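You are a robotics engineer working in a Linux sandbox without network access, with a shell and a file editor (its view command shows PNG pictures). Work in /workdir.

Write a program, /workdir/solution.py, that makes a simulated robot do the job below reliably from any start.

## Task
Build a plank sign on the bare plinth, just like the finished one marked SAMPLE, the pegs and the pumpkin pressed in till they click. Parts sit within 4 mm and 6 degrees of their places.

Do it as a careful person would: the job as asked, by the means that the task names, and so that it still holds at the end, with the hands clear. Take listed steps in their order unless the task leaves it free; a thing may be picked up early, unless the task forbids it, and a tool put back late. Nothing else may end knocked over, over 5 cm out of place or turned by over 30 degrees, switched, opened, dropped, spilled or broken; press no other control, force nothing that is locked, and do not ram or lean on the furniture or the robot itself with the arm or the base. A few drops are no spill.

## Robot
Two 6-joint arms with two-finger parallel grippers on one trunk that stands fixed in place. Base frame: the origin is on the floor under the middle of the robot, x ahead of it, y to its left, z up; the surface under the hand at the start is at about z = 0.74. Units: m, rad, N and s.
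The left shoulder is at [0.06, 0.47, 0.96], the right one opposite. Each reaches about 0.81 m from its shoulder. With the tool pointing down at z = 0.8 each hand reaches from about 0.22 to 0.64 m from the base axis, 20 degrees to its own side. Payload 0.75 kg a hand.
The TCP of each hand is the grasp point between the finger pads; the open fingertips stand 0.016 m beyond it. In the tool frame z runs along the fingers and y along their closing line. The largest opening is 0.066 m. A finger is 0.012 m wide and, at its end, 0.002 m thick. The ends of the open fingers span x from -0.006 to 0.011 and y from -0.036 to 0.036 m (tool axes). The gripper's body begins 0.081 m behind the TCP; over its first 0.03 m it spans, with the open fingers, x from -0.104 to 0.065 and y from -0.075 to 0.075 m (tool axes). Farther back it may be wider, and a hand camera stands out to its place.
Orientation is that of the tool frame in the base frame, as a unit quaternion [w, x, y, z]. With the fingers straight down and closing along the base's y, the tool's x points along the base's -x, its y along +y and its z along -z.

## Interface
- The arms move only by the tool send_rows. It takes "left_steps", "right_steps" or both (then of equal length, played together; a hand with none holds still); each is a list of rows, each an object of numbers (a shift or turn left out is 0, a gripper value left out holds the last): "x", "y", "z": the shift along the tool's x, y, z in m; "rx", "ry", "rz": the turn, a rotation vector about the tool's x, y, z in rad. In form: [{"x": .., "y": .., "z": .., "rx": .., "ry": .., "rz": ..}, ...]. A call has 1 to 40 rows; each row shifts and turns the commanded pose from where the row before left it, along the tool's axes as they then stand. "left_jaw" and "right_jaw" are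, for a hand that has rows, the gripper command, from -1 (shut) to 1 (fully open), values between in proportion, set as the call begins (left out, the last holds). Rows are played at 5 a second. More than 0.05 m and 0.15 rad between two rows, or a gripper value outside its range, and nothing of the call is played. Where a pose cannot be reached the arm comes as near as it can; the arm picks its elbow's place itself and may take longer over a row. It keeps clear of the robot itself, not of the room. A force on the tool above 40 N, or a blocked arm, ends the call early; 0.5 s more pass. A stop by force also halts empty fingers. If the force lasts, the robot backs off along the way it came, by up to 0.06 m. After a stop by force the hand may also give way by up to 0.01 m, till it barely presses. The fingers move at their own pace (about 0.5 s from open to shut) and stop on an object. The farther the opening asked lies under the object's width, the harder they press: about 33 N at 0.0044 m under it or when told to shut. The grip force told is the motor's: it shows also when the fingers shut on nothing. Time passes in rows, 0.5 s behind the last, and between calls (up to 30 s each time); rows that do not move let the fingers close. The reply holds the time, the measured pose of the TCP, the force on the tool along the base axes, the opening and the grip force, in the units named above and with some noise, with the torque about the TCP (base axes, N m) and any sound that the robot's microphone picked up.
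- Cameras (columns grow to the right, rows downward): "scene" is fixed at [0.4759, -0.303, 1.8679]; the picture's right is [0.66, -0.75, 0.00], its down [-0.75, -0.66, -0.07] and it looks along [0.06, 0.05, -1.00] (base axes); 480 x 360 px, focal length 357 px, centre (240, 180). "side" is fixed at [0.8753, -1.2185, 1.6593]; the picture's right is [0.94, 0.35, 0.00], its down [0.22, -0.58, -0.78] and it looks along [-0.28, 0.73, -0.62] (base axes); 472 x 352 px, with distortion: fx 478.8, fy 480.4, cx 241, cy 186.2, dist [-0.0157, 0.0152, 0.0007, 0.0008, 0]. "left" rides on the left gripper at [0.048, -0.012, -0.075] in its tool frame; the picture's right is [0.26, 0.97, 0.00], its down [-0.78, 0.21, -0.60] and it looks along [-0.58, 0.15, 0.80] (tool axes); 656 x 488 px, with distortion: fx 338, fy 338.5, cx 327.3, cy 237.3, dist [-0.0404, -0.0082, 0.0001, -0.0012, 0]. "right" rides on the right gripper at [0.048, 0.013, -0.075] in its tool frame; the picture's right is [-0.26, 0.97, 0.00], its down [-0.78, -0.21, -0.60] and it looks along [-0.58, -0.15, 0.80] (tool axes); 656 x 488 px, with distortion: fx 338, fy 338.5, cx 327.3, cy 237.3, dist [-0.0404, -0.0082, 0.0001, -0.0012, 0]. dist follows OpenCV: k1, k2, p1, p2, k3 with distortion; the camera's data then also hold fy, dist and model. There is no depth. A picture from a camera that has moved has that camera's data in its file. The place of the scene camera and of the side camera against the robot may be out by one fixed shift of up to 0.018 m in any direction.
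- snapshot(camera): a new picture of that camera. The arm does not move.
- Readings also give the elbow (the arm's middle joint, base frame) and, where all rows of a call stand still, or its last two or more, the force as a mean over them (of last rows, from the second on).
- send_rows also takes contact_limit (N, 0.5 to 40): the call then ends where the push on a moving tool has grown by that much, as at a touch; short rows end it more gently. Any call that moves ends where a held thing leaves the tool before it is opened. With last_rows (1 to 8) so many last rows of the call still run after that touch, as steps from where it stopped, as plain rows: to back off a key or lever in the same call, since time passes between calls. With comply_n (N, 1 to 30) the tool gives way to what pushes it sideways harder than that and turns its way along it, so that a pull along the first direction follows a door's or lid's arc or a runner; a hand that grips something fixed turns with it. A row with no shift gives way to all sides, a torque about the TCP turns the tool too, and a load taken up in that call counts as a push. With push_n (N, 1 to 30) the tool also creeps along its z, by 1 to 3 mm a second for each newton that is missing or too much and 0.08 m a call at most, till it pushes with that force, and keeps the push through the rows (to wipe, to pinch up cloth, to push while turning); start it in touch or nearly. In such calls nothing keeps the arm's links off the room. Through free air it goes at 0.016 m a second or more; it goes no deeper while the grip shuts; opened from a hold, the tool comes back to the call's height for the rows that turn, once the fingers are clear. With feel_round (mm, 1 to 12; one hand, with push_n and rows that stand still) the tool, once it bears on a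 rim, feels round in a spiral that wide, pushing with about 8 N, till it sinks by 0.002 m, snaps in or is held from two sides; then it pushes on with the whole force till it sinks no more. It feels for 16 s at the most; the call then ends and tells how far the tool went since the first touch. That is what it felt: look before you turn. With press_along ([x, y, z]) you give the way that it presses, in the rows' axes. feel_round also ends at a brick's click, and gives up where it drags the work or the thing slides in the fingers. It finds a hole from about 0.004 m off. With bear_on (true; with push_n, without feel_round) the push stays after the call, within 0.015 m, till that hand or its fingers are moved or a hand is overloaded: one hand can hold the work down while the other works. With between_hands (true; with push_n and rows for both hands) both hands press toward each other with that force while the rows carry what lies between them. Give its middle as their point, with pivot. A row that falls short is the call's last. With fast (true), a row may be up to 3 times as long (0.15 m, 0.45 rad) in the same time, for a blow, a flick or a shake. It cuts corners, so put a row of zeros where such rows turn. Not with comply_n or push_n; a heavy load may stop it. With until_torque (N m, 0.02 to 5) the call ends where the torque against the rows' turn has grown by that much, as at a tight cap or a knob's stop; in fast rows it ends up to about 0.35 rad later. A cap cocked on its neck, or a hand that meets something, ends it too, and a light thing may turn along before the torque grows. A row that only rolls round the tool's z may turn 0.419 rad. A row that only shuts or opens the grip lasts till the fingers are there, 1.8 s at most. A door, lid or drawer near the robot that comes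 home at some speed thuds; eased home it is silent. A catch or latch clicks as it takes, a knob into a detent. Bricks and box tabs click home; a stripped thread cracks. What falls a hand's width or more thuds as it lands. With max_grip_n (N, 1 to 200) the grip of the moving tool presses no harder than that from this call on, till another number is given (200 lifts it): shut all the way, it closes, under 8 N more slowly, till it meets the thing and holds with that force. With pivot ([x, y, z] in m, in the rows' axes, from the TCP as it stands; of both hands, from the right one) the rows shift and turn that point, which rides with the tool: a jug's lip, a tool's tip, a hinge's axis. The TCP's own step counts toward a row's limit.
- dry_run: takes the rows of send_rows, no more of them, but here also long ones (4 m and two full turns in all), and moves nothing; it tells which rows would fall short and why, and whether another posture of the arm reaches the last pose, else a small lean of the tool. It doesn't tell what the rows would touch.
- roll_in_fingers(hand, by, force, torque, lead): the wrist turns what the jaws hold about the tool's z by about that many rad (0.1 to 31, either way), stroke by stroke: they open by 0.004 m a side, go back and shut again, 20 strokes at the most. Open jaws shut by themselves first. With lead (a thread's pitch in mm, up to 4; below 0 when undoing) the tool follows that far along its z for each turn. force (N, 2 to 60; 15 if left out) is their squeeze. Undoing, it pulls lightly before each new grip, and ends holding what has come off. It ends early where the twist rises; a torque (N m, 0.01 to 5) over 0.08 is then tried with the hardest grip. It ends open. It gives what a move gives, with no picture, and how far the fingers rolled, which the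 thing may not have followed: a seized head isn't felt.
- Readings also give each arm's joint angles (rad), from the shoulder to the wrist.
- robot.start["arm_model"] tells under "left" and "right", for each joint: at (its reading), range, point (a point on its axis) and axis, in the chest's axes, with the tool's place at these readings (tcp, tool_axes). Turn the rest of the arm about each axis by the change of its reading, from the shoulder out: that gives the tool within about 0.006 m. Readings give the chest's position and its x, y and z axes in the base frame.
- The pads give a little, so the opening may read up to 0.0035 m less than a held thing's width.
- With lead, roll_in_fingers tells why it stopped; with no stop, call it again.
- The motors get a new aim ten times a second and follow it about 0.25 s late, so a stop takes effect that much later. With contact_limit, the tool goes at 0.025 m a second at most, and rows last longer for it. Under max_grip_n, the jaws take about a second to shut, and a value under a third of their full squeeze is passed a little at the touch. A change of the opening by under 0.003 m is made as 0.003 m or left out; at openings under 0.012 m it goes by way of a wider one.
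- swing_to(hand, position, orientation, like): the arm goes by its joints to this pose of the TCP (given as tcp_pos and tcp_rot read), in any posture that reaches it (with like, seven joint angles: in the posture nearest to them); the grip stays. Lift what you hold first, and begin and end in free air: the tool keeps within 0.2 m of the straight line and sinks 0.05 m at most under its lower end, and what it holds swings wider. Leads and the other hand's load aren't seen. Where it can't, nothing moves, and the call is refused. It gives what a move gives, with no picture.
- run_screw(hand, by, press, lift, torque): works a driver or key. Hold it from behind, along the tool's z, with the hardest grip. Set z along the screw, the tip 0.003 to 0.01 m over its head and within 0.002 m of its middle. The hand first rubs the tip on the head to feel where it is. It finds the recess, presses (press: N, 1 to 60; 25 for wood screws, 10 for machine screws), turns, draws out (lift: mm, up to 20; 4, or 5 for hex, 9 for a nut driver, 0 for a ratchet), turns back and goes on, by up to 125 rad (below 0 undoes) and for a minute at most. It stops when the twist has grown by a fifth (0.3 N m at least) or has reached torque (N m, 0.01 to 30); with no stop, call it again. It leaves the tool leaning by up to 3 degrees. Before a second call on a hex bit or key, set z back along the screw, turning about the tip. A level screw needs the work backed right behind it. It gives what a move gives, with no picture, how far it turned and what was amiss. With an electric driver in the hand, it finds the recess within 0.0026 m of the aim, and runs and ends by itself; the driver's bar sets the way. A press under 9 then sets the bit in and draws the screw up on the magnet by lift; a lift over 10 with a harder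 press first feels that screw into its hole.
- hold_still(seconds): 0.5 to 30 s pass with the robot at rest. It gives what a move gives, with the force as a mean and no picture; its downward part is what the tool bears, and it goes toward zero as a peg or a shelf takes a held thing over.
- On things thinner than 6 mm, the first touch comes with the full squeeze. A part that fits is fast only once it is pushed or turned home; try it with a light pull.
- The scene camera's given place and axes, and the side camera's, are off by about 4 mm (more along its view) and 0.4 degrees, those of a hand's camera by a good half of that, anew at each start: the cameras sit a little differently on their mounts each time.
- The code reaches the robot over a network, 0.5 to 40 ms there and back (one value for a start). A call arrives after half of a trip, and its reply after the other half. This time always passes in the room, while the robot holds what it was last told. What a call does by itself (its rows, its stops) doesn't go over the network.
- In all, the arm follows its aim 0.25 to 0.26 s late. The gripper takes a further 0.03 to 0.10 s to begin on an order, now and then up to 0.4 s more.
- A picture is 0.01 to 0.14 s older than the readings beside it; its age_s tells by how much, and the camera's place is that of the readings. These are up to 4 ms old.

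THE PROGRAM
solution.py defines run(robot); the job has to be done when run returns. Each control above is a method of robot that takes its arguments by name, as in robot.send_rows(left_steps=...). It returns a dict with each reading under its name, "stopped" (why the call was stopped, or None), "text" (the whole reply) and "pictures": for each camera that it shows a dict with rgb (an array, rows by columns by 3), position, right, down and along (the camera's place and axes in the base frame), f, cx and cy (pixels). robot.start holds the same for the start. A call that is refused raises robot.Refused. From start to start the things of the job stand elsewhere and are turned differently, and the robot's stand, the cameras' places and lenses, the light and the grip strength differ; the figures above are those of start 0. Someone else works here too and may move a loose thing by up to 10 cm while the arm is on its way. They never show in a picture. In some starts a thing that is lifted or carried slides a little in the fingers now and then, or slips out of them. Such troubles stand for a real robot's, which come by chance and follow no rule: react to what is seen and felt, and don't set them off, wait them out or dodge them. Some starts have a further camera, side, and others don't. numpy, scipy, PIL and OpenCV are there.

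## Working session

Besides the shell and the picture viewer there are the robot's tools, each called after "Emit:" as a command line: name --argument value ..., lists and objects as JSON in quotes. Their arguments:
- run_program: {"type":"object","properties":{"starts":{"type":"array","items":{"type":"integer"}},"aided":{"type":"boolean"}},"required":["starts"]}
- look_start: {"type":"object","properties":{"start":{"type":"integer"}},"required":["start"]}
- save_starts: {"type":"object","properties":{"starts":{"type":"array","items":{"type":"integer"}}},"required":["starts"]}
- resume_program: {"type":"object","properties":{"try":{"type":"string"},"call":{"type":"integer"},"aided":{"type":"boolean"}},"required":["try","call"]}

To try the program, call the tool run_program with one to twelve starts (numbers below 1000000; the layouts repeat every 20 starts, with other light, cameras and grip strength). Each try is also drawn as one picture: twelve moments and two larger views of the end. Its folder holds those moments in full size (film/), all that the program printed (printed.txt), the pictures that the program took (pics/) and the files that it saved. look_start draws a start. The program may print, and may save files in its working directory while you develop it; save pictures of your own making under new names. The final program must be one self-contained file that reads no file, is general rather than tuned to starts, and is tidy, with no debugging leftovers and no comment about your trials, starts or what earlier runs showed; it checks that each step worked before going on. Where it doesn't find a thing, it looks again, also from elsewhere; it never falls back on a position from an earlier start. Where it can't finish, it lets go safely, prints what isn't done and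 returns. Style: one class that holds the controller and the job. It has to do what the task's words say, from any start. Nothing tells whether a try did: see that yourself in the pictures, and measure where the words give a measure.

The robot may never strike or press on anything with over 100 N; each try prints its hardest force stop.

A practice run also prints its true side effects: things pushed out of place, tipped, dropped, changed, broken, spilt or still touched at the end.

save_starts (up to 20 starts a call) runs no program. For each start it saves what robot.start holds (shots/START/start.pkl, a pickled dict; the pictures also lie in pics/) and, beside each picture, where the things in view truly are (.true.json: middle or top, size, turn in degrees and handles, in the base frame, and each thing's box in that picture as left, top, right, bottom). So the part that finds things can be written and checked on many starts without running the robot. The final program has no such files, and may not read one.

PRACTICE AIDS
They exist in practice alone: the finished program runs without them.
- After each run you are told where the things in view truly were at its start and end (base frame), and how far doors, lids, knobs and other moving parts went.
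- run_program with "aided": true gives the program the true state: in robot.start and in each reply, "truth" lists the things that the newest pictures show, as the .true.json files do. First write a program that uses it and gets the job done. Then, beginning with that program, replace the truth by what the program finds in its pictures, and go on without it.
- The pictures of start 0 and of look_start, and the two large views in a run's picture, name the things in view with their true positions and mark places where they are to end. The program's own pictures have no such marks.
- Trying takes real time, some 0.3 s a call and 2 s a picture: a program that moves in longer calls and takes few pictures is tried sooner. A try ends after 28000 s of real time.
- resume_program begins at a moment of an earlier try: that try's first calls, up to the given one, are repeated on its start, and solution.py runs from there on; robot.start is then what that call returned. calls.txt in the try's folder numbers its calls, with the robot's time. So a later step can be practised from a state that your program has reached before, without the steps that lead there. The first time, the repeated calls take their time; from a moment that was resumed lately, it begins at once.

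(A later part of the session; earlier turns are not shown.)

```bash
cd /workdir; cat src/i_handling.py
```

```text
    # ------------------------------------------------------------ taking and leaving

    def close_in(self, plan):
        """Looks at a thing from just before the grasp, then brings the open fingers round it."""
        thing, hand, hold = plan.thing, plan.hand, plan.hold
        expected = self.where(thing) @ plan.way
        self.make_way(hand, self.solve(hand, [expected] + [T @ hold.T for T in plan.poses]))
        self.look_from(hand, self.solve(hand, expected @ hold.back), hold.gape)
        if not thing.fits and not self.confirm(thing, hand):
            self.lose(thing)
        T = self.where(thing) @ plan.way
        if np.linalg.norm(untwist(inv(expected) @ T) * (1, 1, 1, 0.05, 0.05, 0.05)) > 0.012:
            raise Trouble(f"the {thing.name} has shifted")
        self.jaws(hand, hold.gape)
        self.travel(hand, self.solve(hand, T @ hold.back))
        self.settle(hand, between(T, T @ hold.back, 0.45), hold.pinch, 0.003, tries=3)
        self.settle(hand, T, hold.pinch, 0.002, tries=3, weights=1)
        return T

    def take_hold(self, plan):
        """Closes in on a thing and shuts the fingers on it."""
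        thing, hand, hold = plan.thing, plan.hand, plan.hold
        T = self.close_in(plan)
        if thing.form is PLANK:
            self.tip_plank(thing, hand, hold)
        elif thing.form is PLINTH:
            self.steer(hand, [T], tremble=8, push=(-3 * Z, hold.pinch))
        self.jaws(hand, 0)
        if not self.grips(hand, hold):
            self.let_go(hand, hold)
            thing.misses += 1
            if thing.misses % 2 == 0:
                thing.home = None
                self.lose(thing)
            self.doubt(thing, TUMBLE if thing.form.pieces else NUDGE / 3, shift(self.where(thing)[:3, 3]))
            raise Trouble(f"the grasp missed the {thing.name}")

    def tip_plank(self, plank, hand, hold):
        """Moves the open fingers to where a standing plank will lean when they shut, so that they don't jerk it."""
        T, pinch = self.where(plank), move(hold.T, hold.pinch)
        _, across, up = (inv(T) @ self.tool(hand))[:3, 1]
        lean = turn(np.arctan(up / across) * X, 0.003 * Z)
        step = move(T @ lean, pinch) - move(T, pinch)
        if np.linalg.norm(step) > 0.002:
            self.steer(hand, [shift(step) @ self.tool(hand)], 0.003, tremble=8)
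            plank.value = plank.value @ lean

    def grips(self, hand, hold):
        return abs(self.arms[hand].width - hold.width + 0.002) < 0.003 + 0.13 * hold.width

    def grab(self, plan):
        """Takes hold of a thing, which from then on rides with the hand."""
        thing, hand, hold, arm = plan.thing, plan.hand, plan.hold, self.arms[plan.hand]
        if thing.form.pieces:
            self.rename(thing, plan.way @ inv(hold.T))
            plan.way = hold.T
        self.take_hold(plan)
        inside = inv(self.tool(hand)) @ self.where(thing)
        pinch = move(inside @ hold.T, hold.pinch)
        inside = shift(0, -pinch[1], 0) @ turn(swing((inside @ hold.T)[:3, 1], Y), pinch) @ inside
        self.put(thing, self.tool(hand) @ inside, SLIP + thing.form.roll, hand, self.tool(hand) @ shift(pinch))
        arm.held, arm.hold, thing.seated = thing, hold, False

    def pick(self, plan):
        lift = self.lift_of(plan.thing)
        self.grab(plan)
        self.steer(plan.hand, [shift(0, 0, lift) @ self.tool(plan.hand)], 0.008)

    def let_go(self, hand, hold):
        """Opens the fingers and backs off."""
        self.jaws(hand, hold.gape)
        self.steer(hand, [self.tool(hand) @ hold.back], 0.01)

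    def release(self, thing, T, spread, parent=None):
        """Lets go of a thing, which is expected to come to rest at T."""
        hand, arm = thing.parent, self.arms[thing.parent]
        self.put(thing, T, spread, parent)
        arm.held = None
        self.let_go(hand, arm.hold)

    def posture_for(self, thing, T):
        return self.solve(thing.parent, T @ inv(thing.value))

    def guide(self, thing, poses, step=0.004, force=0, point=(0, 0, 0), tremble=8):
        """Moves a held thing through poses, perhaps pushing down with one of its points."""
        push = (-force * Z, move(thing.value, point)) if force else None
        self.steer(thing.parent, [T @ inv(thing.value) for T in poses], step, tremble, push)

    def align(self, thing, T, point=(0, 0, 0), **how):
        return self.settle(thing.parent, T @ inv(thing.value), move(thing.value, point), **how)

    def miss(self, thing, T, point=(0, 0, 0)):
        """How far a point of a thing is from where it would be at pose T."""
        return move(self.where(thing), point) - move(T, point)

    def held_goal(self, thing, task):
        """The easiest goal at which the hand has room with a thing as it sits in the fingers, or None."""
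        hold = Record(**{**vars(self.arms[thing.parent].hold), "T": inv(thing.value)})
        planes = self.obstacles(but=[thing])
        short = Record(**{**vars(task), "sink": task.sink + 0.005 * bool(thing.form.pieces)})
        goals = (self.choose_goal(thing.parent, thing, hold, each, planes, spare=spare)[1]
                 for each, spare in ((task, 0), (task, -0.003), (short, -0.003)))
        return next((goal for goal in goals if goal is not None), None)

    def hover(self, thing, task):
        """Carries a held thing to over the easiest goal, and down to it; that goal, or None."""
        hand, goal = thing.parent, self.held_goal(thing, task)
        if goal is not None:
            planes, T = self.obstacles(but=[thing]), shift(0, 0, task.rise) @ goal
            highs = [self.posture_for(thing, shift(0, 0, more) @ T) for more in (0.035, 0.02, 0.01, 0)]
            self.travel(hand, next((q for q in highs if strain(q) < 4 and self.room(hand, q, planes) > 0), highs[-1]))
            self.guide(thing, [T], 0.01, tremble=4)
            self.arms[hand].free_at = self.tool(hand)[2, 3] - 0.005
        return goal

    def lowest(self, thing, goal, height):
        """The pose nearest to a goal to which the hand has room to lower a part from a height."""
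        hand = thing.parent
        planes, width = self.obstacles(but=[thing], arm=OTHER[hand]), self.arms[hand].hold.gape
        for lower in np.r_[np.arange(height, 0.002, -0.003), 0]:
            if self.room(hand, self.posture_for(thing, shift(0, 0, lower) @ goal), planes, width) < 0:
                break
            height = lower
        return shift(0, 0, height) @ goal

    def park(self, thing, way, limit=None):
        """Moves a part off the plinth's way, or to where it can go on from at less than a cost."""
        task, holds = self.parking(thing, way), None
        if thing.form.pieces:
            self.rename(thing, turn(np.arctan2(*self.where(thing)[2, 1::-1]) * Z))
            holds = rough_grasps(thing.form, self.where(thing))
        task.extra[task.extra > (limit or HOPELESS)] = np.inf
        for _ in range(8):
            plan = self.plan(thing, task, holds)
            if plan is None:
                break
            if limit is None or self.plan(thing, self.task(thing), start=plan.poses[0]):
                self.pick(plan)
                return self.lay_down(thing, task)
            task.extra[np.abs(task.goals - plan.poses[0])[:, :3].max((1, 2)) < 0.05] = np.inf
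            task.extra[np.linalg.norm((task.goals - plan.poses[0])[:, :3, 3], axis=1) < 0.07] += 0.5
        raise Blocked(f"the {thing.name} can't be moved to a better place")

    def lay_down(self, thing, task=None):
        """Lays a held part on the table, as a task has it or else in any way that the grasp allows."""
        def tasks():
            if task:
                yield task
            for rest in thing.form.rests[:1] + [grounded(thing.form, pose(self.where(thing)[:3, :3]))]:
                yield self.parking(thing, [self.where(self.plinth)], rest, sink=0.015)

        goal = next((goal for goal in (self.hover(thing, each) for each in tasks()) if goal is not None), None)
        if goal is None:
            raise Trouble(f"there is no place to lay the {thing.name} down")
        low = self.lowest(thing, goal, 0.015)
        self.align(thing, shift(0, 0, 0.008) @ low, within=0.003, tries=2)
        self.guide(thing, [low], force=1, tremble=0)
        self.release(thing, goal, TUMBLE if thing.form.pieces else NUDGE / 3)

    def set_down(self, thing):
        """Lowers a held part straight down as far as there is room, and lets go."""
        hand, T = thing.parent, self.where(thing)
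        planes, load = self.obstacles(but=[thing], arm=OTHER[hand]), (thing.form, thing.value)
        for _ in range(80):
            if self.room(hand, self.posture_for(thing, shift(0, 0, -0.005) @ T), planes, load=load) > 0:
                T = shift(0, 0, -0.005) @ T
        self.attempt(self.guide, thing, [T], 0.01)
        self.release(thing, T, TUMBLE)

    def drag(self, way):
        """Pulls the plinth by a socket's wall along as much of its way as one grasp allows."""
        plan = self.plan_drag(way)
        if plan is None:
            raise Trouble("no hand can pull the plinth")
        hand = plan.hand
        self.plinth.tries += 1
        self.take_hold(plan)
        inside = inv(self.tool(hand)) @ self.where(self.plinth)
        self.steer(hand, [T @ inv(inside) for T in plan.poses], 0.01, push=(-2 * Z, plan.hold.pinch))
        self.plinth.tries = 0
        T = self.tool(hand) @ inside
        self.put(self.plinth, flat(*T[:2, 3], yaw_of(T)), (0.006, 0.006, 0.0002, 0.001, 0.001, 0.06))
        self.let_go(hand, plan.hold)
        if not self.confirm(self.plinth, hand):
            self.lose(self.plinth)

    def draw_rack(self):
        """Pulls the plank rack a little closer, once, if a plank in it is hard to reach."""
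        self.need(self.plank_rack)
        plan = not self.rack_drawn and self.plan_rack()
        if plan:
            step = shift((plan.poses[0] - self.where(plan.thing))[:3, 3])
            self.take_hold(plan)
            self.rack_drawn = True
            self.steer(plan.hand, [step @ self.tool(plan.hand)], 0.004, push=(-4 * Z, plan.hold.pinch))
            self.put(self.plank_rack, step @ self.where(self.plank_rack), (0.006, 0.006, 0.0002, 0.001, 0.001, 0.05))
            self.let_go(plan.hand, plan.hold)
            if not self.confirm(self.plank_rack, plan.hand):
                self.lose(self.plank_rack)

    # ------------------------------------------------------------ setting parts in

    def watch(self, thing, partners, points, goal, within):
        """Measures points of a held part against the things they go into, with the other hand's camera."""
        hand, view, seen = thing.parent, None, [False] * (1 + len(partners))
        self.doubt(thing, SLIP, self.tool(hand))
        start = self.where(thing)
        avoid = [self.posture_for(thing, T) for T in (start, between(start, goal, 0.5), goal)]

        def drift():
            return np.vstack([self.drift(thing, partner, point)[:2] for partner, point in zip(partners, points)])

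        for _ in range(3):
            view = self.look(OTHER[hand], [thing] + partners, move(start, np.mean(points, 0)), (0.17, 0.23, 0.3, 0.4),
                             avoid=avoid, unlike=view, drift=drift()) or view
            seen = [before or view and other.fits for before, other in zip(seen, [thing] + partners)]
            if all(seen) and self.scatter(drift()) < within:
                break
        for other, fitted in zip(partners, seen[1:]):
            if not fitted and not self.confirm(other, OTHER[hand]) and other.fits is False:
                self.lose(other)
        if not seen[0]:
            raise Trouble(f"the {thing.name} can't be made out in the hand")

    def glance(self, thing, base):
        """Measures a held part anew, with the other hand's camera as it stands."""
        self.doubt(thing, (SLIP + thing.form.roll) / 5, self.tool(thing.parent))
        for other in [base] + [self.rail] * 2 * (thing.form is PEG):
            self.doubt(other, NUDGE / 20, self.where(other))
        self.study(self.snap(OTHER[thing.parent]))

    def line_up(self, thing, T, within):
        """Brings a long part to a pose, again if it is seen to have slid in the fingers."""
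        for _ in range(3):
            self.align(thing, T, within=within, lever=0.08)
            before = self.where(thing)
            self.glance(thing, self.plinth)
            if thing.fits is False:
                break
            if np.linalg.norm(untwist(inv(before) @ self.where(thing)) * (1, 1, 1, 0.02, 0.1, 0.1)) < 0.0015:
                return
        raise Trouble(f"the {thing.name} doesn't keep still in the hand")

    def tap(self, thing, top, point, tight):
        """Comes down with a point of a held part on where its hole should be, and follows it as it sinks."""
        def sunk():
            return -self.miss(thing, top, point)[2]

        if thing.form.pieces:
            self.guide(thing, [shift(0, 0, 0.005) @ top, shift(0, 0, -0.006) @ top], 0.002, tremble=0)
            for force in (3, 6, 9):
                if sunk() > 0.0075 or force > 3 and sunk() < 0.001 and not tight:
                    break
                self.guide(thing, [shift(0, 0, -sunk() - 0.003) @ top], 0.002, force, point)
        else:
            self.guide(thing, [shift(0, 0, 0.005) @ top, top], 0.002, tremble=0)
            self.guide(thing, [top], 0.002, 3.5, point, tremble=0)
            if 0.0015 < sunk() < 0.004:
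                self.guide(thing, [shift(0, 0, -0.002) @ self.where(thing)], 0.002, 3.5, point, tremble=4)

    def tap_in(self, thing, base, goal, point, depth, enough):
        """Taps a point of a part on its hole till it sinks deep enough, each time nearer to where the hole is seen.

        If that doesn't find the hole, the taps spread round it. Returns the goal where it went in.
        """
        aim, place = np.zeros(3), inv(self.where(base)) @ goal
        self.align(thing, shift(0, 0, depth + 0.008) @ goal, point, within=0.0015, tries=2)
        for count in range(14):
            self.tap(thing, shift(aim + depth * Z) @ goal, point, tight=base.form is POST)
            self.glance(thing, base)
            goal = self.where(base) @ place
            miss = self.miss(thing, goal, point)
            if miss[2] < depth - enough:
                return shift(miss * (0.7, 0.7, 0)) @ goal
            spread = 0.0009 * np.sqrt(max(0, count - 1)) * np.array([np.cos(2.4 * count), np.sin(2.4 * count), 0])
            aim = np.clip(aim - 0.4 * (miss - spread) * (1, 1, 0), -0.005, 0.005)
        raise Trouble(f"the {thing.name} doesn't find its hole")

    def seat_post(self, post, goal):
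        place = inv(self.where(self.plinth)) @ goal
        self.watch(post, [self.plinth], [-TENON * Z], goal, 0.0006)
        goal = self.tap_in(post, self.plinth, self.where(self.plinth) @ place, -TENON * Z, TENON, 0.004)
        self.guide(post, [goal], 0.004, 2, -TENON * Z, tremble=4)
        self.guide(post, [goal], tremble=0)
        self.release(post, self.where(self.plinth) @ place, (0.0004, 0.0004, 0.002, 0.01, 0.01, 0.02), self.plinth)

    def bridge(self, goal, x):
        """A goal moved to lie centred between two points, one at x in each post's top."""
        ends = [move(self.where(post), (x, 0, POST_TOP)) for post in self.posts]
        along = (ends[1] - ends[0]) * (1, 1, 0)
        aside = (np.mean(ends, 0) - goal[:3, 3]) * (1, 1, 0)
        return shift(aside) @ turn(swing(goal[:3, 0], along * np.sign(along @ goal[:3, 0])), goal[:3, 3]) @ goal

    def seat_plank(self, plank, goal):
        """Dips one end into its groove, then the other, and lowers the plank as far as the hand can go."""
        place = inv(self.where(self.plinth)) @ goal
        depth = PLINTH_TOP + POST_TOP - place[2, 3]
        self.watch(plank, self.posts, [-PLANK_HALF * X, PLANK_HALF * X], shift(0, 0, max(0, depth - 0.12)) @ goal, 0.0012)
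        goal = self.bridge(self.where(self.plinth) @ place, 0)

        def dipped(end, inset, height):
            return goal @ shift(-end * inset, 0, depth + height) @ turn(0.07 * end * Y, end * PLANK_HALF * X)

        end = min((-1, 1), key=lambda end: strain(self.posture_for(plank, dipped(end, 0, 0.004))))
        self.line_up(plank, dipped(end, 0.0035, 0.006), 0.0015)
        self.guide(plank, [dipped(end, 0.0035, -0.008), dipped(end, -0.002, -0.008),
                           goal @ shift(0.002 * end, 0, depth - 0.012), goal @ shift(0, 0, depth - 0.025)], 0.003)
        if self.miss(plank, goal)[2] > depth - 0.018:
            raise Trouble("the plank missed its grooves")
        self.guide(plank, [self.lowest(plank, goal, depth - 0.025)], 0.008)
        plank.form = PLANK
        self.release(plank, goal, (0.001, 0.0005, 0.001, 0.01, 0.005, 0.004), self.plinth)

    def seat_rail(self, rail, goal):
        place = inv(self.where(self.plinth)) @ goal
        self.watch(rail, self.posts, [move(inv(goal), self.middle(post)) * X for post in self.posts], goal, 0.0009)
        goal = self.bridge(self.where(self.plinth) @ place, POST_HOLE)
        self.line_up(rail, shift(0, 0, 0.006) @ goal, 0.001)
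        self.guide(rail, [goal], 0.002, tremble=0)
        self.guide(rail, [goal], 0.002, 1, tremble=0)
        self.release(rail, goal, (0.0015, 0.0015, 0.0005, 0.005, 0.003, 0.015), self.plinth)

    def seat_knob(self, thing, goal):
        """Leads a peg's or the pumpkin's tip into each hole on its way, and presses it home.

        Once it stands in the first hole it is let go there in any case: wedged in a post, a peg would draw that out.
        """
        shaft, tip = thing.form.depth, thing.form.tip * Z
        holes = [(self.plinth, (*PUMPKIN_AT, PLINTH_TOP), shaft, 0.007)]
        if thing.form is PEG:
            post = min(self.posts, key=lambda post: np.linalg.norm(self.middle(post) - goal[:3, 3]))
            end = np.sign(move(inv(self.where(self.rail)), goal[:3, 3])[0])
            holes = [(self.rail, (end * PEG_X, 0, 0), shaft, 0.007),
                     (post, (POST_HOLE, 0, POST_TOP), shaft - 2 * RAIL_HALF, 0.002)]
        self.watch(thing, [hole[0] for hole in holes], [tip] * len(holes), goal, 0.0007)
        if self.held_goal(thing, Record(**{**vars(self.task(thing)), "goals": goal[None]})) is None:
            raise Trouble(f"the fingers have no room with the {thing.name} as it is held")

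        def enter(base, hole, depth, enough):
            nonlocal goal
            goal = shift((move(self.where(base), hole) - goal[:3, 3]) * (1, 1, 0)) @ goal
            goal = self.tap_in(thing, base, goal, tip, depth, enough)

        self.sounds.clear()
        enter(*holes[0])
        if all(self.attempt(enter, *hole) for hole in holes[1:]):
            for force in (4, 8, 12, 15):
                height = self.miss(thing, goal)[2]
                if not self.clicked() and height > -0.0005:
                    self.guide(thing, [shift(0, 0, max(0, height - 0.004)) @ goal], 0.003, force)
        height = self.miss(thing, goal)[2]
        self.guide(thing, [shift(0, 0, height) @ goal], 0.003, 3, tremble=0)
        self.release(thing, goal if self.clicked() else shift(0, 0, max(height, 0.002)) @ goal, PLAY / 2, self.plinth)
        thing.seated = self.clicked()
        if not thing.seated:
            raise Trouble(f"the {thing.name} doesn't click")

    def clicked(self):
        return [sound for sound in self.sounds if sound in ("snap", "pop")][-1:] == ["snap"]

    def thumb(self, thing):
        """Presses with the fingertips on a peg or the pumpkin that stands in its hole; whether it clicked."""
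        goals = self.where(thing) @ [turn(roll * Z) for roll in degrees(180, 15)]
        plan = self.plan(thing, Record(goals=goals, rise=0, sink=-0.003, extra=0.0), thumbs(thing.form))
        if plan is None:
            return False
        hand, tip, T = plan.hand, plan.hold.pinch, self.close_in(plan)
        seat = self.task(thing).goals[0, 2, 3]
        self.sounds.clear()
        for force in (3, 6, 9, 12, 15, 18, 21, 24):
            self.steer(hand, [T], 0.003, 8, (-force * Z, tip))
            T = shift(0, 0, (move(self.tool(hand), tip) - move(T, tip))[2]) @ T
            if self.clicked() or move(T, tip)[2] < seat + thing.form.half_height - 0.004:
                break
        self.steer(hand, [T], 0.003, 0, (-2 * Z, tip))
        self.steer(hand, [T @ plan.hold.back], 0.01)
        height = seat if self.clicked() else max(seat, move(T, tip)[2] - thing.form.half_height - 0.002)
        self.put(thing, shift(0, 0, height - self.where(thing)[2, 3]) @ self.where(thing), PLAY / 2, self.plinth)
        return self.clicked()
```

```bash
cd /workdir; cat src/g_survey.py src/h_planning.py
```

```text
    # ------------------------------------------------------------ finding things

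    def middle(self, thing):
        return move(self.where(thing), (thing.form.cloud.min(0) + thing.form.cloud.max(0)) / 2)

    def nearer_hand(self, place):
        """The hand nearer to a place, unless only the other is free."""
        return min(HANDS, key=lambda hand: np.linalg.norm(place - self.arms[hand].shoulder[:3, 3]) + bool(self.arms[hand].held))

    def overview(self):
        """A scene picture with the arms out of the way."""
        for hand in HANDS:
            self.rest(hand)
        return self.snap("scene")

    def table_top(self, view):
        """A map of the table, as far as a picture shows it."""
        cells = np.stack(np.meshgrid(np.arange(MAP_SIZE[1]), np.arange(MAP_SIZE[0])), -1)
        points = move(inv(self.eye(view)[0]), np.dstack([cells * CELL + MAP_CORNER, np.full(MAP_SIZE, TABLE)]))
        plain = np.linalg.norm(sample(self.tint_of(view), project(view.lens, points)), axis=2) < 0.2
        plain = cv2.erode(np.uint8(plain & in_picture(view.lens, points)), np.ones((3, 3)))
        _, labels, stats, _ = cv2.connectedComponentsWithStats(plain)
        outline = cv2.convexHull(np.int32(cells[labels == 1 + stats[1:, cv2.CC_STAT_AREA].argmax()]))
        return cv2.fillConvexPoly(np.zeros(MAP_SIZE, np.uint8), outline, 1)

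    def sweeps(self):
        """Hand pictures of the whole table, for what the scene picture doesn't show."""
        for x, y in ((0.35, -0.45), (0.6, -0.45), (0.35, -0.15), (0.6, -0.15), (0.35, 0.15), (0.65, 0.25)):
            target = np.array([x, y, TABLE])
            hand = self.nearer_hand(target)
            planes = self.obstacles()
            postures = [q for q in self.viewpoints(hand, target, (0.38,)) if self.room(hand, q, planes) > 0.06]
            if postures and self.arms[hand].held is None:
                yield self.look_from(hand, min(postures, key=strain))

    def search(self, thing, overview):
        """Finds a thing, first in the scene picture and then from nearer by."""
        find = self.find_part if among(thing, self.parts()) else self.find
        if not any(find(view, thing) for view in itertools.chain([overview], self.sweeps())):
            raise Trouble(f"the {thing.name} is nowhere to be seen")

    def parts(self):
        return self.posts + self.planks + [self.rail] + self.pegs + [self.pumpkin]

    def need(self, *things):
        """Looks for those of the things whose place isn't known: where they last stood, then everywhere."""
        for thing in things:
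            if thing is None or thing.known:
                continue
            thing.form = {"post": PLAIN_POST, "plank": PLANK}.get(thing.name, thing.form)
            if not self.at_home(thing):
                self.search(thing, self.overview())
                if thing.form is PLANK:
                    self.orient(thing)
                elif not among(thing, self.parts()) and not self.confirm(thing, views=2):
                    self.lose(thing)

    def at_home(self, thing):
        """Whether a part is seen in the rack or the sign where it last stood."""
        if thing.home:
            parent, place = thing.home
            self.need(parent)
            self.put(thing, self.where(parent) @ place, PLAY, parent)
            if not self.confirm(thing, views=2):
                thing.parent, thing.known, thing.home = None, False, None
        return thing.known

    def lose(self, thing):
        """Gives up the estimate of a thing, or of what it rides on if that has moved."""
        if thing.parent in HANDS:
            self.arms[thing.parent].held = None
        elif thing.parent is not None and thing.parent.fits is False:
            thing = thing.parent
        thing.lay = self.where(thing)[:3, 0]
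        thing.parent, thing.known, thing.seated = None, False, False
        raise Trouble(f"the {thing.name} is not where it should be")

    def find_part(self, view, thing):
        """Searches a picture for a loose part, and looks at likely places from several sides."""
        knob, places = bool(thing.form.pieces), []
        for T in self.resting_poses(view, thing, self.free_spots(view, 0.006)):
            if all(np.linalg.norm(T[:2, 3] - U[:2, 3]) > (0.04 if knob else 0.1) for U in places):
                places.append(T)
        for T in places[:3]:
            self.put(thing, T, 2.5 * TUMBLE)
            steps = np.linspace(-1, 1, 15) * (0.042 if knob else 0.1)
            spots = np.array(list(itertools.product(steps, steps, [TABLE]))) + self.middle(thing) * (1, 1, 0)
            hand, around, found = self.nearer_hand(self.middle(thing)), [], False
            while len(around) < 3 - knob or found and knob and len(around) < 4 and self.shaft_points(around, thing) < 10:
                q = self.best_view(hand, [thing], self.middle(thing), (0.2, 0.26) if knob else (0.28, 0.34),
                                   unlike=(around or [None])[-1])
                if q is None:
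                    break
                thing.known = False
                around.append(self.look_from(hand, q))
                found = len(around) >= 3 - knob and self.fit_part(around, thing, spots)
            thing.known = found
            if found:
                return True
        return False

    def shaft_points(self, views, thing):
        outlines = [self.outline(view, [thing]) for view in views]
        return sum((marks.slop < 0.4 * marks.slop.max()).sum() for marks in outlines if marks)

    def confirm(self, thing, hand=None, views=1):
        """Looks at a thing till it has fitted so many pictures; the last of them, or None."""
        view, hand = None, hand or self.nearer_hand(self.middle(thing))
        for _ in range(views + 1):
            view = self.look(hand, self.family(thing), self.middle(thing), unlike=view)
            views -= bool(view and thing.fits)
            if not views:
                return view
        return None

    def survey(self):
        """Finds all things, learns the arms' errors and reads the sample."""
        first = [self.view_of(hand, self.lenses[hand]) for hand in HANDS]
        for hand in HANDS:
            self.follow(hand, [self.resting(hand)])
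        overview = self.overview()
        self.table = self.table_top(overview)
        large = (self.plank_rack, self.sample, self.post_rack, self.plinth, self.rail)
        missing = [thing for thing in large if not self.find(overview, thing)]
        for view in first:
            self.study(view)
        for thing in missing:
            self.search(thing, overview)
        self.persist(self.calibrate, "left", self.plank_rack)
        self.persist(self.sort_planks)
        self.persist(self.calibrate, "right", self.post_rack)
        for post in self.posts:
            self.persist(self.find_groove, post)
        self.study(overview)
        for thing in [self.pumpkin] + self.pegs:
            self.attempt(self.search, thing, overview)

    def calibrate(self, hand, rack):
        """Learns an arm's errors from four views of the large things."""
        view = None
        self.rest(OTHER[hand])
        for thing in (rack, self.plinth, rack, self.rail):
            view = self.look(hand, self.present(but=[self.sample]), self.middle(thing), (0.28, 0.35), unlike=view)

    def find_groove(self, post):
        self.need(post.parent, post)
        view, top = None, move(self.where(post), (POST_TOP - 0.02) * Z)
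        for _ in range(4):
            view = self.look(self.nearer_hand(top), [post], top, (0.17, 0.22), unlike=view)
            if view and post.fits and self.read_groove(view, post):
                return
        if post.fits is False:
            self.lose(post)
        raise Trouble("a post's groove can't be made out")

    def face(self, view, T):
        """The tints, row by row, of the front of a plank at T, or None if too little of it shows."""
        points = [(x, -0.0052, z) for z in np.linspace(0.008, 0.03, 6) for x in np.linspace(-0.08, 0.08, 33)]
        seen = self.tints_at(view, move(T, points))
        return seen if len(seen) >= 50 and unit((self.eye(view)[0] - T)[:3, 3]) @ T[:3, 1] < -0.25 else None

    def orient(self, plank):
        """Tells a fallen plank's ends by the way it lay before, and its front by the lettering."""
        over = turn(np.pi * X, PLANK_HIGH / 2 * Z)
        if self.where(plank)[:3, 0] @ plank.lay < 0:
            self.rename(plank, turn(np.pi * Z))
        _, back, top = self.where(plank)[2, :3]
        standing = abs(top) > 0.8
        if top < 0 if standing else back > 0:
            self.rename(plank, over)
        if not standing:
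            middle, front = self.middle(plank), -self.where(plank)[:3, 1]
            view = self.look(self.nearer_hand(middle), [plank], middle, facing=front)
            seen = self.face(view, self.where(plank)) if view and plank.fits else None
            if seen is None:
                self.lose(plank)
            plank.form = FACE_UP if np.mean(np.linalg.norm(np.diff(seen, axis=0), axis=1) > 0.1) > 0.08 else FACE_DOWN
            if plank.form is FACE_DOWN:
                self.rename(plank, over)

    def sight_sample(self, view):
        """Fits the sample, of which there is only a rough model, to a picture; whether that worked."""
        before = self.memory()
        for spread in (NUDGE, NUDGE / 3, NUDGE / 6):
            self.doubt(self.sample, spread, shift(self.middle(self.sample)))
            count, share = self.fit(view, [self.sample])
        if count[0] < 25 or share[0] < 0.55:
            self.recall(before)
            return False
        return True

    def paints(self, thing, planks):
        """The tints of the fronts of planks in a thing, from as many views as it takes."""
        if not thing.known:
            self.search(thing, self.overview())
        found, view = [None] * len(planks), None
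        for _ in range(5):
            T = self.where(thing)
            wanted = [plank.value[:3, 3] for plank, paint in zip(planks, found) if paint is None]
            target = move(T, np.mean(wanted, 0) + 0.018 * Z)
            hand = self.nearer_hand(target)
            view = self.look(hand, self.family(thing), target, (0.3, 0.38, 0.46), facing=-T[:3, 1],
                             unlike=None if thing.fits else view)
            if view and thing is self.sample:
                thing.fits = self.sight_sample(view)
            for k, plank in enumerate(planks):
                if found[k] is None and view and thing.fits:
                    found[k] = self.face(view, self.where(thing) @ plank.value)
            if all(paint is not None for paint in found):
                return found
        if thing.fits is False:
            self.lose(thing)
        raise Trouble(f"the colours on the {thing.name} can't be made out")

    def sort_planks(self):
        """Puts the planks in the order of the sample's, from the bottom up."""
        wanted = self.paints(self.sample, [Record(value=plank_place(k)) for k in range(PLANKS)])
        racked = self.paints(self.plank_rack, self.planks)
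        cast = np.mean([a.mean(0) - b.mean(0) for a, b in zip(wanted, racked)], 0)
        apart = [[np.linalg.norm(a[:, None] - b - cast, axis=2).mean() for b in racked] for a in wanted]
        for plank, seen in zip(self.planks, racked):
            plank.colour = tuple(np.median(seen, 0))
        self.planks = [self.planks[k] for k in linear_sum_assignment(apart)[1]]

    # ------------------------------------------------------------ planning

    def task(self, thing, site=None):
        """The poses in the sign that a part may take, with the plinth where it is or at a site.

        The part begins to go in from `rise` over its goal, and is let go `sink` over it at most.
        """
        site, rise, sink = self.where(self.plinth) if site is None else site, 0.012, 0
        if thing.name == "post":
            places, rise = [SOCKETS[[post is thing for post in self.posts].index(True)]], rise + TENON
        elif thing.name == "plank":
            level = [plank is thing for plank in self.planks].index(True)
            places, depth = [plank_place(level)], POST_TOP - level * PLANK_HIGH
            rise, sink = depth + 0.016, max(0, depth - 0.05)
        elif thing.form is RAIL:
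            places = [shift(0, SOCKET_Y, RAIL_Z) @ turn(np.pi * axis) for axis in (0 * X, X, Y, Z)]
        else:
            holes = [(x, SOCKET_Y, RAIL_Z + RAIL_HALF) for x in (-PEG_X, PEG_X)]
            holes = holes if thing.form is PEG else [(*PUMPKIN_AT, PLINTH_TOP)]
            places = [shift(hole - (thing.form.tip + thing.form.depth) * Z) @ turn(roll * Z)
                      for hole in holes for roll in degrees(180, 15)[1:]]
            rise, sink = rise + thing.form.depth + 0.02 * (thing.form is PUMPKIN), -0.001 - 0.002 * (thing.form is PUMPKIN)
        taken = [(inv(self.where(self.plinth)) @ self.where(other))[:3, 3]
                 for other in self.things if other.seated and other.form is thing.form and other is not thing]
        places = [T for T in places if all(np.linalg.norm(T[:3, 3] - at) > 0.02 for at in taken)]
        return Record(goals=site @ np.array(places), rise=rise, sink=sink, extra=0.0)

    def effort(self, hand, hold, poses, rise, sink=0):
        """How awkward it is to reach tool poses, to back off from them and to rise above them."""
        at, backed, above = (strain(self.solve(hand, T)) for T in (
            shift(0, 0, sink) @ poses, shift(0, 0, sink) @ poses @ hold.back, shift(0, 0, rise) @ poses))
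        return at + above / 2 + backed / 4

    def fits_in(self, hand, hold, T, rise, planes, own, spare=0.0):
        """Whether the hand has room to take or leave a thing at tool pose T, and to lift it."""
        everything = np.vstack([planes, own])
        checks = ((T, hold.gape, everything), (T @ hold.back, hold.gape, everything), (T, hold.width - 0.003, planes),
                  (shift(0, 0, rise / 2) @ T, hold.width, planes), (shift(0, 0, rise) @ T, hold.width, planes))
        return all(self.room(hand, self.solve(hand, U), near, opening, finger_planes=planes) > spare
                   for U, opening, near in checks)

    def lift_of(self, thing):
        if thing.name == "plank" and thing.parent is self.plinth:
            return TABLE + RAIL_Z + 0.01 - self.where(thing)[2, 3]
        return 0.055 if thing.form.pieces else 0.04

    def plan(self, thing, task, holds=None, start=None):
        """The best hand and grasp for moving a thing to one of a task's goals, or None."""
        start = self.where(thing) if start is None else start
        planes, lift = self.obstacles(but=[thing]), self.lift_of(thing)
        whim = 0.4 * max(0, thing.tries - 1)
        options = [(hold.costs + self.effort(hand, hold, start @ hold.ways, lift) + self.rng.uniform(0, whim), hand, hold)
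                   for hand, hold in itertools.product(HANDS, holds or thing.form.grasps)]
        best, own = Record(cost=HOPELESS), planes_of([(thing.form, start)])
        for takes, hand, hold in sorted(options, key=lambda option: option[0].min()):
            if takes.min() + np.min(task.extra) > best.cost - 0.1:
                break
            gives = self.giving(hand, hold, task)
            take = next((k for k in np.argsort(takes)[:12] if takes[k] + gives.min() < best.cost - 0.1
                         and self.fits_in(hand, hold, start @ hold.ways[k], lift, planes, own)), None)
            if take is not None:
                cost, goal = self.choose_goal(hand, thing, hold, task, planes, best.cost - takes[take])
                if goal is not None:
                    best = Record(cost=cost + takes[take], thing=thing, hand=hand, hold=hold, way=hold.ways[take],
                                  task=task, poses=[goal, shift(0, 0, task.rise) @ goal])
        return best if best.cost < HOPELESS else None

    def giving(self, hand, hold, task):
        return task.extra + self.effort(hand, hold, task.goals @ hold.T, task.rise, task.sink)

    def choose_goal(self, hand, thing, hold, task, planes, limit=HOPELESS, spare=0.0):
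        """The cost and the pose of the easiest goal at which a hand with this grasp has room.

        A round part may turn in the fingers, so the palm should have room to spare;
        a plank should not be left to slide far down its grooves.
        """
        costs, best = self.giving(hand, hold, task), (np.inf, None)
        for k in np.argsort(costs)[:25]:
            T, cost = shift(0, 0, task.sink) @ task.goals[k], costs[k]
            if cost < limit and thing.form.pieces:
                cost += 2 * np.exp(-max(0, gap(PALM, T @ hold.T, planes)) / 0.012)
            elif cost < limit and task.sink > FAR_SLIDE:
                cost += 0.5 * (gap(PALM, shift(0, 0, FAR_SLIDE) @ task.goals[k] @ hold.T, planes) < 0.007)
            if cost < limit and self.fits_in(hand, hold, T @ hold.T, task.rise - task.sink, planes,
                                             planes_of([(thing.form, T)]), spare):
                best, limit = (cost, task.goals[k]), cost - 0.1
        return best

    @staticmethod
    def clearance(placed, form, rest, states, table=1):
        """How far a thing that rests at each (x, y, yaw) is, seen from above, from all that is placed."""
        def cell(points):
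            return (points[..., :2] - MAP_CORNER) / CELL

        free = np.ones(MAP_SIZE, np.uint8) * table
        for other, T in placed:
            cv2.fillConvexPoly(free, cv2.convexHull(np.int32(cell(move(T, other.cloud)) + 0.5)), 0)
        distance = np.minimum(cv2.distanceTransform(free, cv2.DIST_L2, 5), 100) * np.float32(CELL)
        points = move(rest, form.cloud)[:, :2]
        points = points[np.unique(np.round(points / 0.02), axis=0, return_index=True)[1]]
        corners = move(rest, np.vstack([body.points for body in form.solids]))[:, :2]
        points = np.vstack([points, corners[ConvexHull(corners).vertices]]) @ (1, 1j)
        at = np.exp(1j * states[:, 2:]) * points + states[:, :1] + 1j * states[:, 1:2]
        return sample(distance, cell(np.stack([at.real, at.imag], -1))).min(1)

    def fixed(self):
        return self.placed([self.post_rack, self.plank_rack, self.sample]) + [(PLATFORM, np.eye(4))]

    def loose(self):
        return [thing for thing in self.present() if not thing.seated and thing.parent is None
                and not among(thing, (self.post_rack, self.plank_rack, self.sample, self.plinth))]

    def ease(self, things, places, sites):
        """What it takes, obstacles apart, to bring each of some like parts to each place at each site."""
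        chance = np.full((len(things), len(places), len(sites)), 1e-30)
        starts = np.array([self.where(thing) for thing in things])[:, None]
        for hand, hold in itertools.product(HANDS, things[0].form.grasps):
            takes = (hold.costs + self.effort(hand, hold, starts @ hold.ways, 0.04)).min(1)
            if takes.min() < 4:
                gives = 1.7 * strain(self.solve(hand, sites @ (np.array(places) @ hold.T)[:, None]))
                chance += np.exp(-(takes[:, None, None] + gives) / 0.3)
        return -0.3 * np.log(chance)

    def site_costs(self, states):
        """How ill each (x, y, yaw) of the plinth suits the building."""
        sites = np.array([flat(*state) for state in states])
        posts = self.ease(self.posts, [shift(0, 0, 0.03) @ T for T in SOCKETS], sites)
        planks = self.ease(self.planks, [shift(0, SOCKET_Y, RAIL_Z + 0.012)], sites)
        beside = self.clearance(self.placed(self.planks + self.posts), BOARD, np.eye(4), states)
        posts = np.minimum(posts[0, 0] + posts[1, 1], posts[0, 1] + posts[1, 0])
        tools = sites @ np.array([pointing((*PUMPKIN_AT, 0.043), heading, 0.8) for heading in (1.2, 1.6, 2.0)])[:, None]
        front = np.min([strain(self.solve(hand, tools)) for hand in HANDS], 0)
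        front += np.exp((0.24 - tools[..., 0, 3] + 0.13 * tools[..., 0, 2]) / 0.02)
        far = np.max([np.linalg.norm(states[:, :2] - arm.shoulder[:2, 3], axis=1) for arm in self.arms.values()], 0)
        return 0.4 * (posts + np.minimum(planks, 3.5).sum((0, 1)) / 2 + np.minimum(front.min(0), 3) / 1.5
                      + np.exp((0.085 - beside) / 0.02) + np.exp((far - 0.74) / 0.04))

    def plinth_way(self):
        """Poses that lead the plinth over the table to a good site, clear of racks and the sample."""
        T = self.where(self.plinth)
        axes = [now + step * np.arange(np.ceil((low - now) / step), np.floor((high - now) / step) + 1)
                for now, step, low, high in ((T[0, 3], 0.015, 0.23, 0.8), (T[1, 3], 0.015, -0.42, 0.42))]
        axes.append(yaw_of(T) + np.radians(7.5) * np.arange(-16, 17))
        grid = np.stack(np.meshgrid(*axes, indexing="ij"), -1)
        states = grid.reshape(-1, 3)
        first = np.linalg.norm(states - (*T[:2, 3], yaw_of(T)), axis=1).argmin()
        hard = self.clearance(self.fixed(), PLINTH, np.eye(4), states)
        toll = 1 + 6 * np.exp(-hard / 0.012) + np.where(hard < min(0.009, hard[first] - 0.002), 1e3, 0)
        for thing in self.loose():
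            toll += 0.6 * (self.clearance(self.placed([thing]), PLINTH, np.eye(4), states) < 0.02)
        index, moves, size = np.arange(len(states)).reshape(grid.shape[:3]), [], grid.shape[:3]
        for step in list(itertools.product((-1, 0, 1), repeat=3))[14:]:
            a, b = (index[tuple(slice(max(0, way * k), n + min(0, way * k)) for k, n in zip(step, size))].ravel()
                    for way in (1, -1))
            moves.append((a, b, np.linalg.norm(np.multiply(step, (0.015, 0.015, 0.022))) * (toll[a] + toll[b]) / 2))
        a, b, length = map(np.concatenate, zip(*moves))
        cost, before = dijkstra(csr_matrix((length, (a, b)), (len(states),) * 2), False, first, True)
        ends = np.flatnonzero((cost < 5) & (states[:, 0] < 0.52) & (np.abs(states[:, 1]) < 0.25) & (index.ravel() % 2 == 0))
        ends = np.r_[first, ends]
        cost = cost[ends] + self.site_costs(states[ends]) + 0.3 * np.exp(-hard[ends] / 0.012) + 0.25 * (ends != first)
        way = [ends[cost.argmin()]]
        while way[-1] != first:
            way.append(before[way[-1]])
        way = states[way[::-1]]
        way[1:-1] = (way[:-2] + way[1:-1] + way[2:]) / 3
        return [flat(*state) for state in way]

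    def plan_drag(self, way):
        """The hand and grasp that take the plinth farthest along its way, or None."""
        options, planes = [], self.obstacles(but=[self.plinth])
        for hand, hold in itertools.product(HANDS, PLINTH.grasps):
            whim = self.plinth.tries * (8 * (1 + hold.T[2, 2]) + self.rng.uniform())
            for T, cost in zip(hold.ways, hold.costs):
                efforts = self.effort(hand, hold, np.array(way) @ T, 0.0)
                count = np.argmin(np.r_[efforts < 4, False])
                if count > 1:
                    options.append((cost + whim + efforts[:count].max() / 2, count, hand, hold, T))

        def worth(option):
            return option[0] + 3 * (1 - option[1] / len(way)) + (option[1] < len(way))

        best = None
        for cost, count, hand, hold, T in sorted(options, key=worth)[:60]:
            if best and worth((cost, count)) >= worth(best):
                break
            if self.fits_in(hand, hold, way[0] @ T, 0.0, planes, planes_of([(PLINTH, way[0])])):
                clear = [self.room(hand, self.solve(hand, U @ T), planes, hold.gape) > 0.003 for U in way[:count]]
                option = cost, np.argmin(clear + [False]), hand, hold, T
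                if option[1] > 1 and (best is None or worth(option) < worth(best)):
                    best = option
        return best and Record(thing=self.plinth, poses=way[1:best[1]], hand=best[2], hold=best[3], way=best[4])

    def plan_rack(self):
        """A short pull on the plank rack, by one of its planks, if that brings a far plank within reach; or None."""
        rack, *racked = self.family(self.plank_rack)
        T = self.where(rack)
        steps = np.array([0 * X] + [far * turn(way * Z)[:3, 0] for way in degrees(180, 15) for far in (0.025, RACK_PULL)])
        starts = np.array([[shift(step) @ self.where(plank) for plank in racked] for step in steps])[:, :, None]
        costs = np.min([(hold.costs + self.effort(hand, hold, starts @ hold.ways, 0.04)).min(2)
                        for hand, hold in itertools.product(HANDS, PLANK.grasps)], 0).max(1)
        others = self.placed(self.present(but=[rack] + racked)) + [(PLATFORM, np.eye(4))]
        room = self.clearance(others, PLANK_RACK, np.eye(4), (*T[:2, 3], yaw_of(T)) + steps)
        best = np.where(room > min(0.01, room[0] - 0.002), costs, np.inf).argmin()
        if costs[0] < FAR_PLANK or costs[best] > costs[0] - 0.4:
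            return None
        plank = max(racked, key=lambda plank: self.middle(plank) @ steps[best])
        return self.plan(plank, Record(goals=shift(steps[best]) @ self.where(plank)[None], rise=0, sink=0, extra=0.0))

    def onward(self, thing, places, site):
        """What it would take to set a part in from each of some like places, with the plinth at a site."""
        costs, task, options = np.full(len(places), BLOCKED), self.task(thing, site), []
        planes = self.obstacles(but=self.loose() + [thing, self.plinth])
        for hand, hold in itertools.product(HANDS, thing.form.grasps):
            ways = [T for T in [hold.T, turn(np.pi * Z) @ hold.T][:1 + bool(thing.form.pieces)] if (places[0] @ T)[2, 2] < -0.6]
            give = self.giving(hand, hold, task).min() if ways else np.inf
            if give < 4:
                takes = hold.costs.min() + np.min([self.effort(hand, hold, places @ T, self.lift_of(thing)) for T in ways], 0)
                options.append((give, takes, hand, hold))
        for give, takes, hand, hold in sorted(options, key=lambda option: option[0] + option[1].min()):
            if (give + takes < np.minimum(costs, costs.min() + 2) - 0.3).any():
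                costs = np.minimum(costs, takes + self.choose_goal(hand, thing, hold, task, planes, 4)[0])
        return costs

    def parking(self, thing, way, rest=None, sink=0):
        """The task of laying a part at a free place, off the plinth's way, from where it can go into the sign."""
        rest = thing.form.rests[0] if rest is None else rest
        states = np.array(list(itertools.product(np.arange(0.24, 0.66, 0.03), np.arange(-0.66, 0.67, 0.03), degrees(180, 30)[1:])))
        others = self.placed([other for other in self.loose() if other is not thing]) + [(PLINTH, T) for T in way]
        room = self.clearance(self.fixed() + others, thing.form, rest, states, self.table)
        tall = self.clearance([(BOARD, way[-1])] + self.placed([post for post in self.posts if not post.seated]),
                              thing.form, rest, states)
        keep = np.argsort(-np.minimum(room / 0.022, tall / 0.06))[:max(100, np.sum((room > 0.022) & (tall > 0.06)))]
        places = np.array([flat(*state) @ rest for state in states[keep]])
        extra = self.onward(thing, places, way[-1]) + 2 * np.exp(-room[keep] / 0.025) + 4 * np.exp(-tall[keep] / 0.05)
        extra += np.linalg.norm(places[:, :2, 3] - self.where(thing)[:2, 3], axis=1)
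        twins = [np.eye(4)] + [turn(np.pi * X)] * (thing.form is RAIL)
        return Record(goals=np.vstack([places @ twin for twin in twins]), rise=0.04, sink=sink, extra=np.tile(extra, len(twins)))
```

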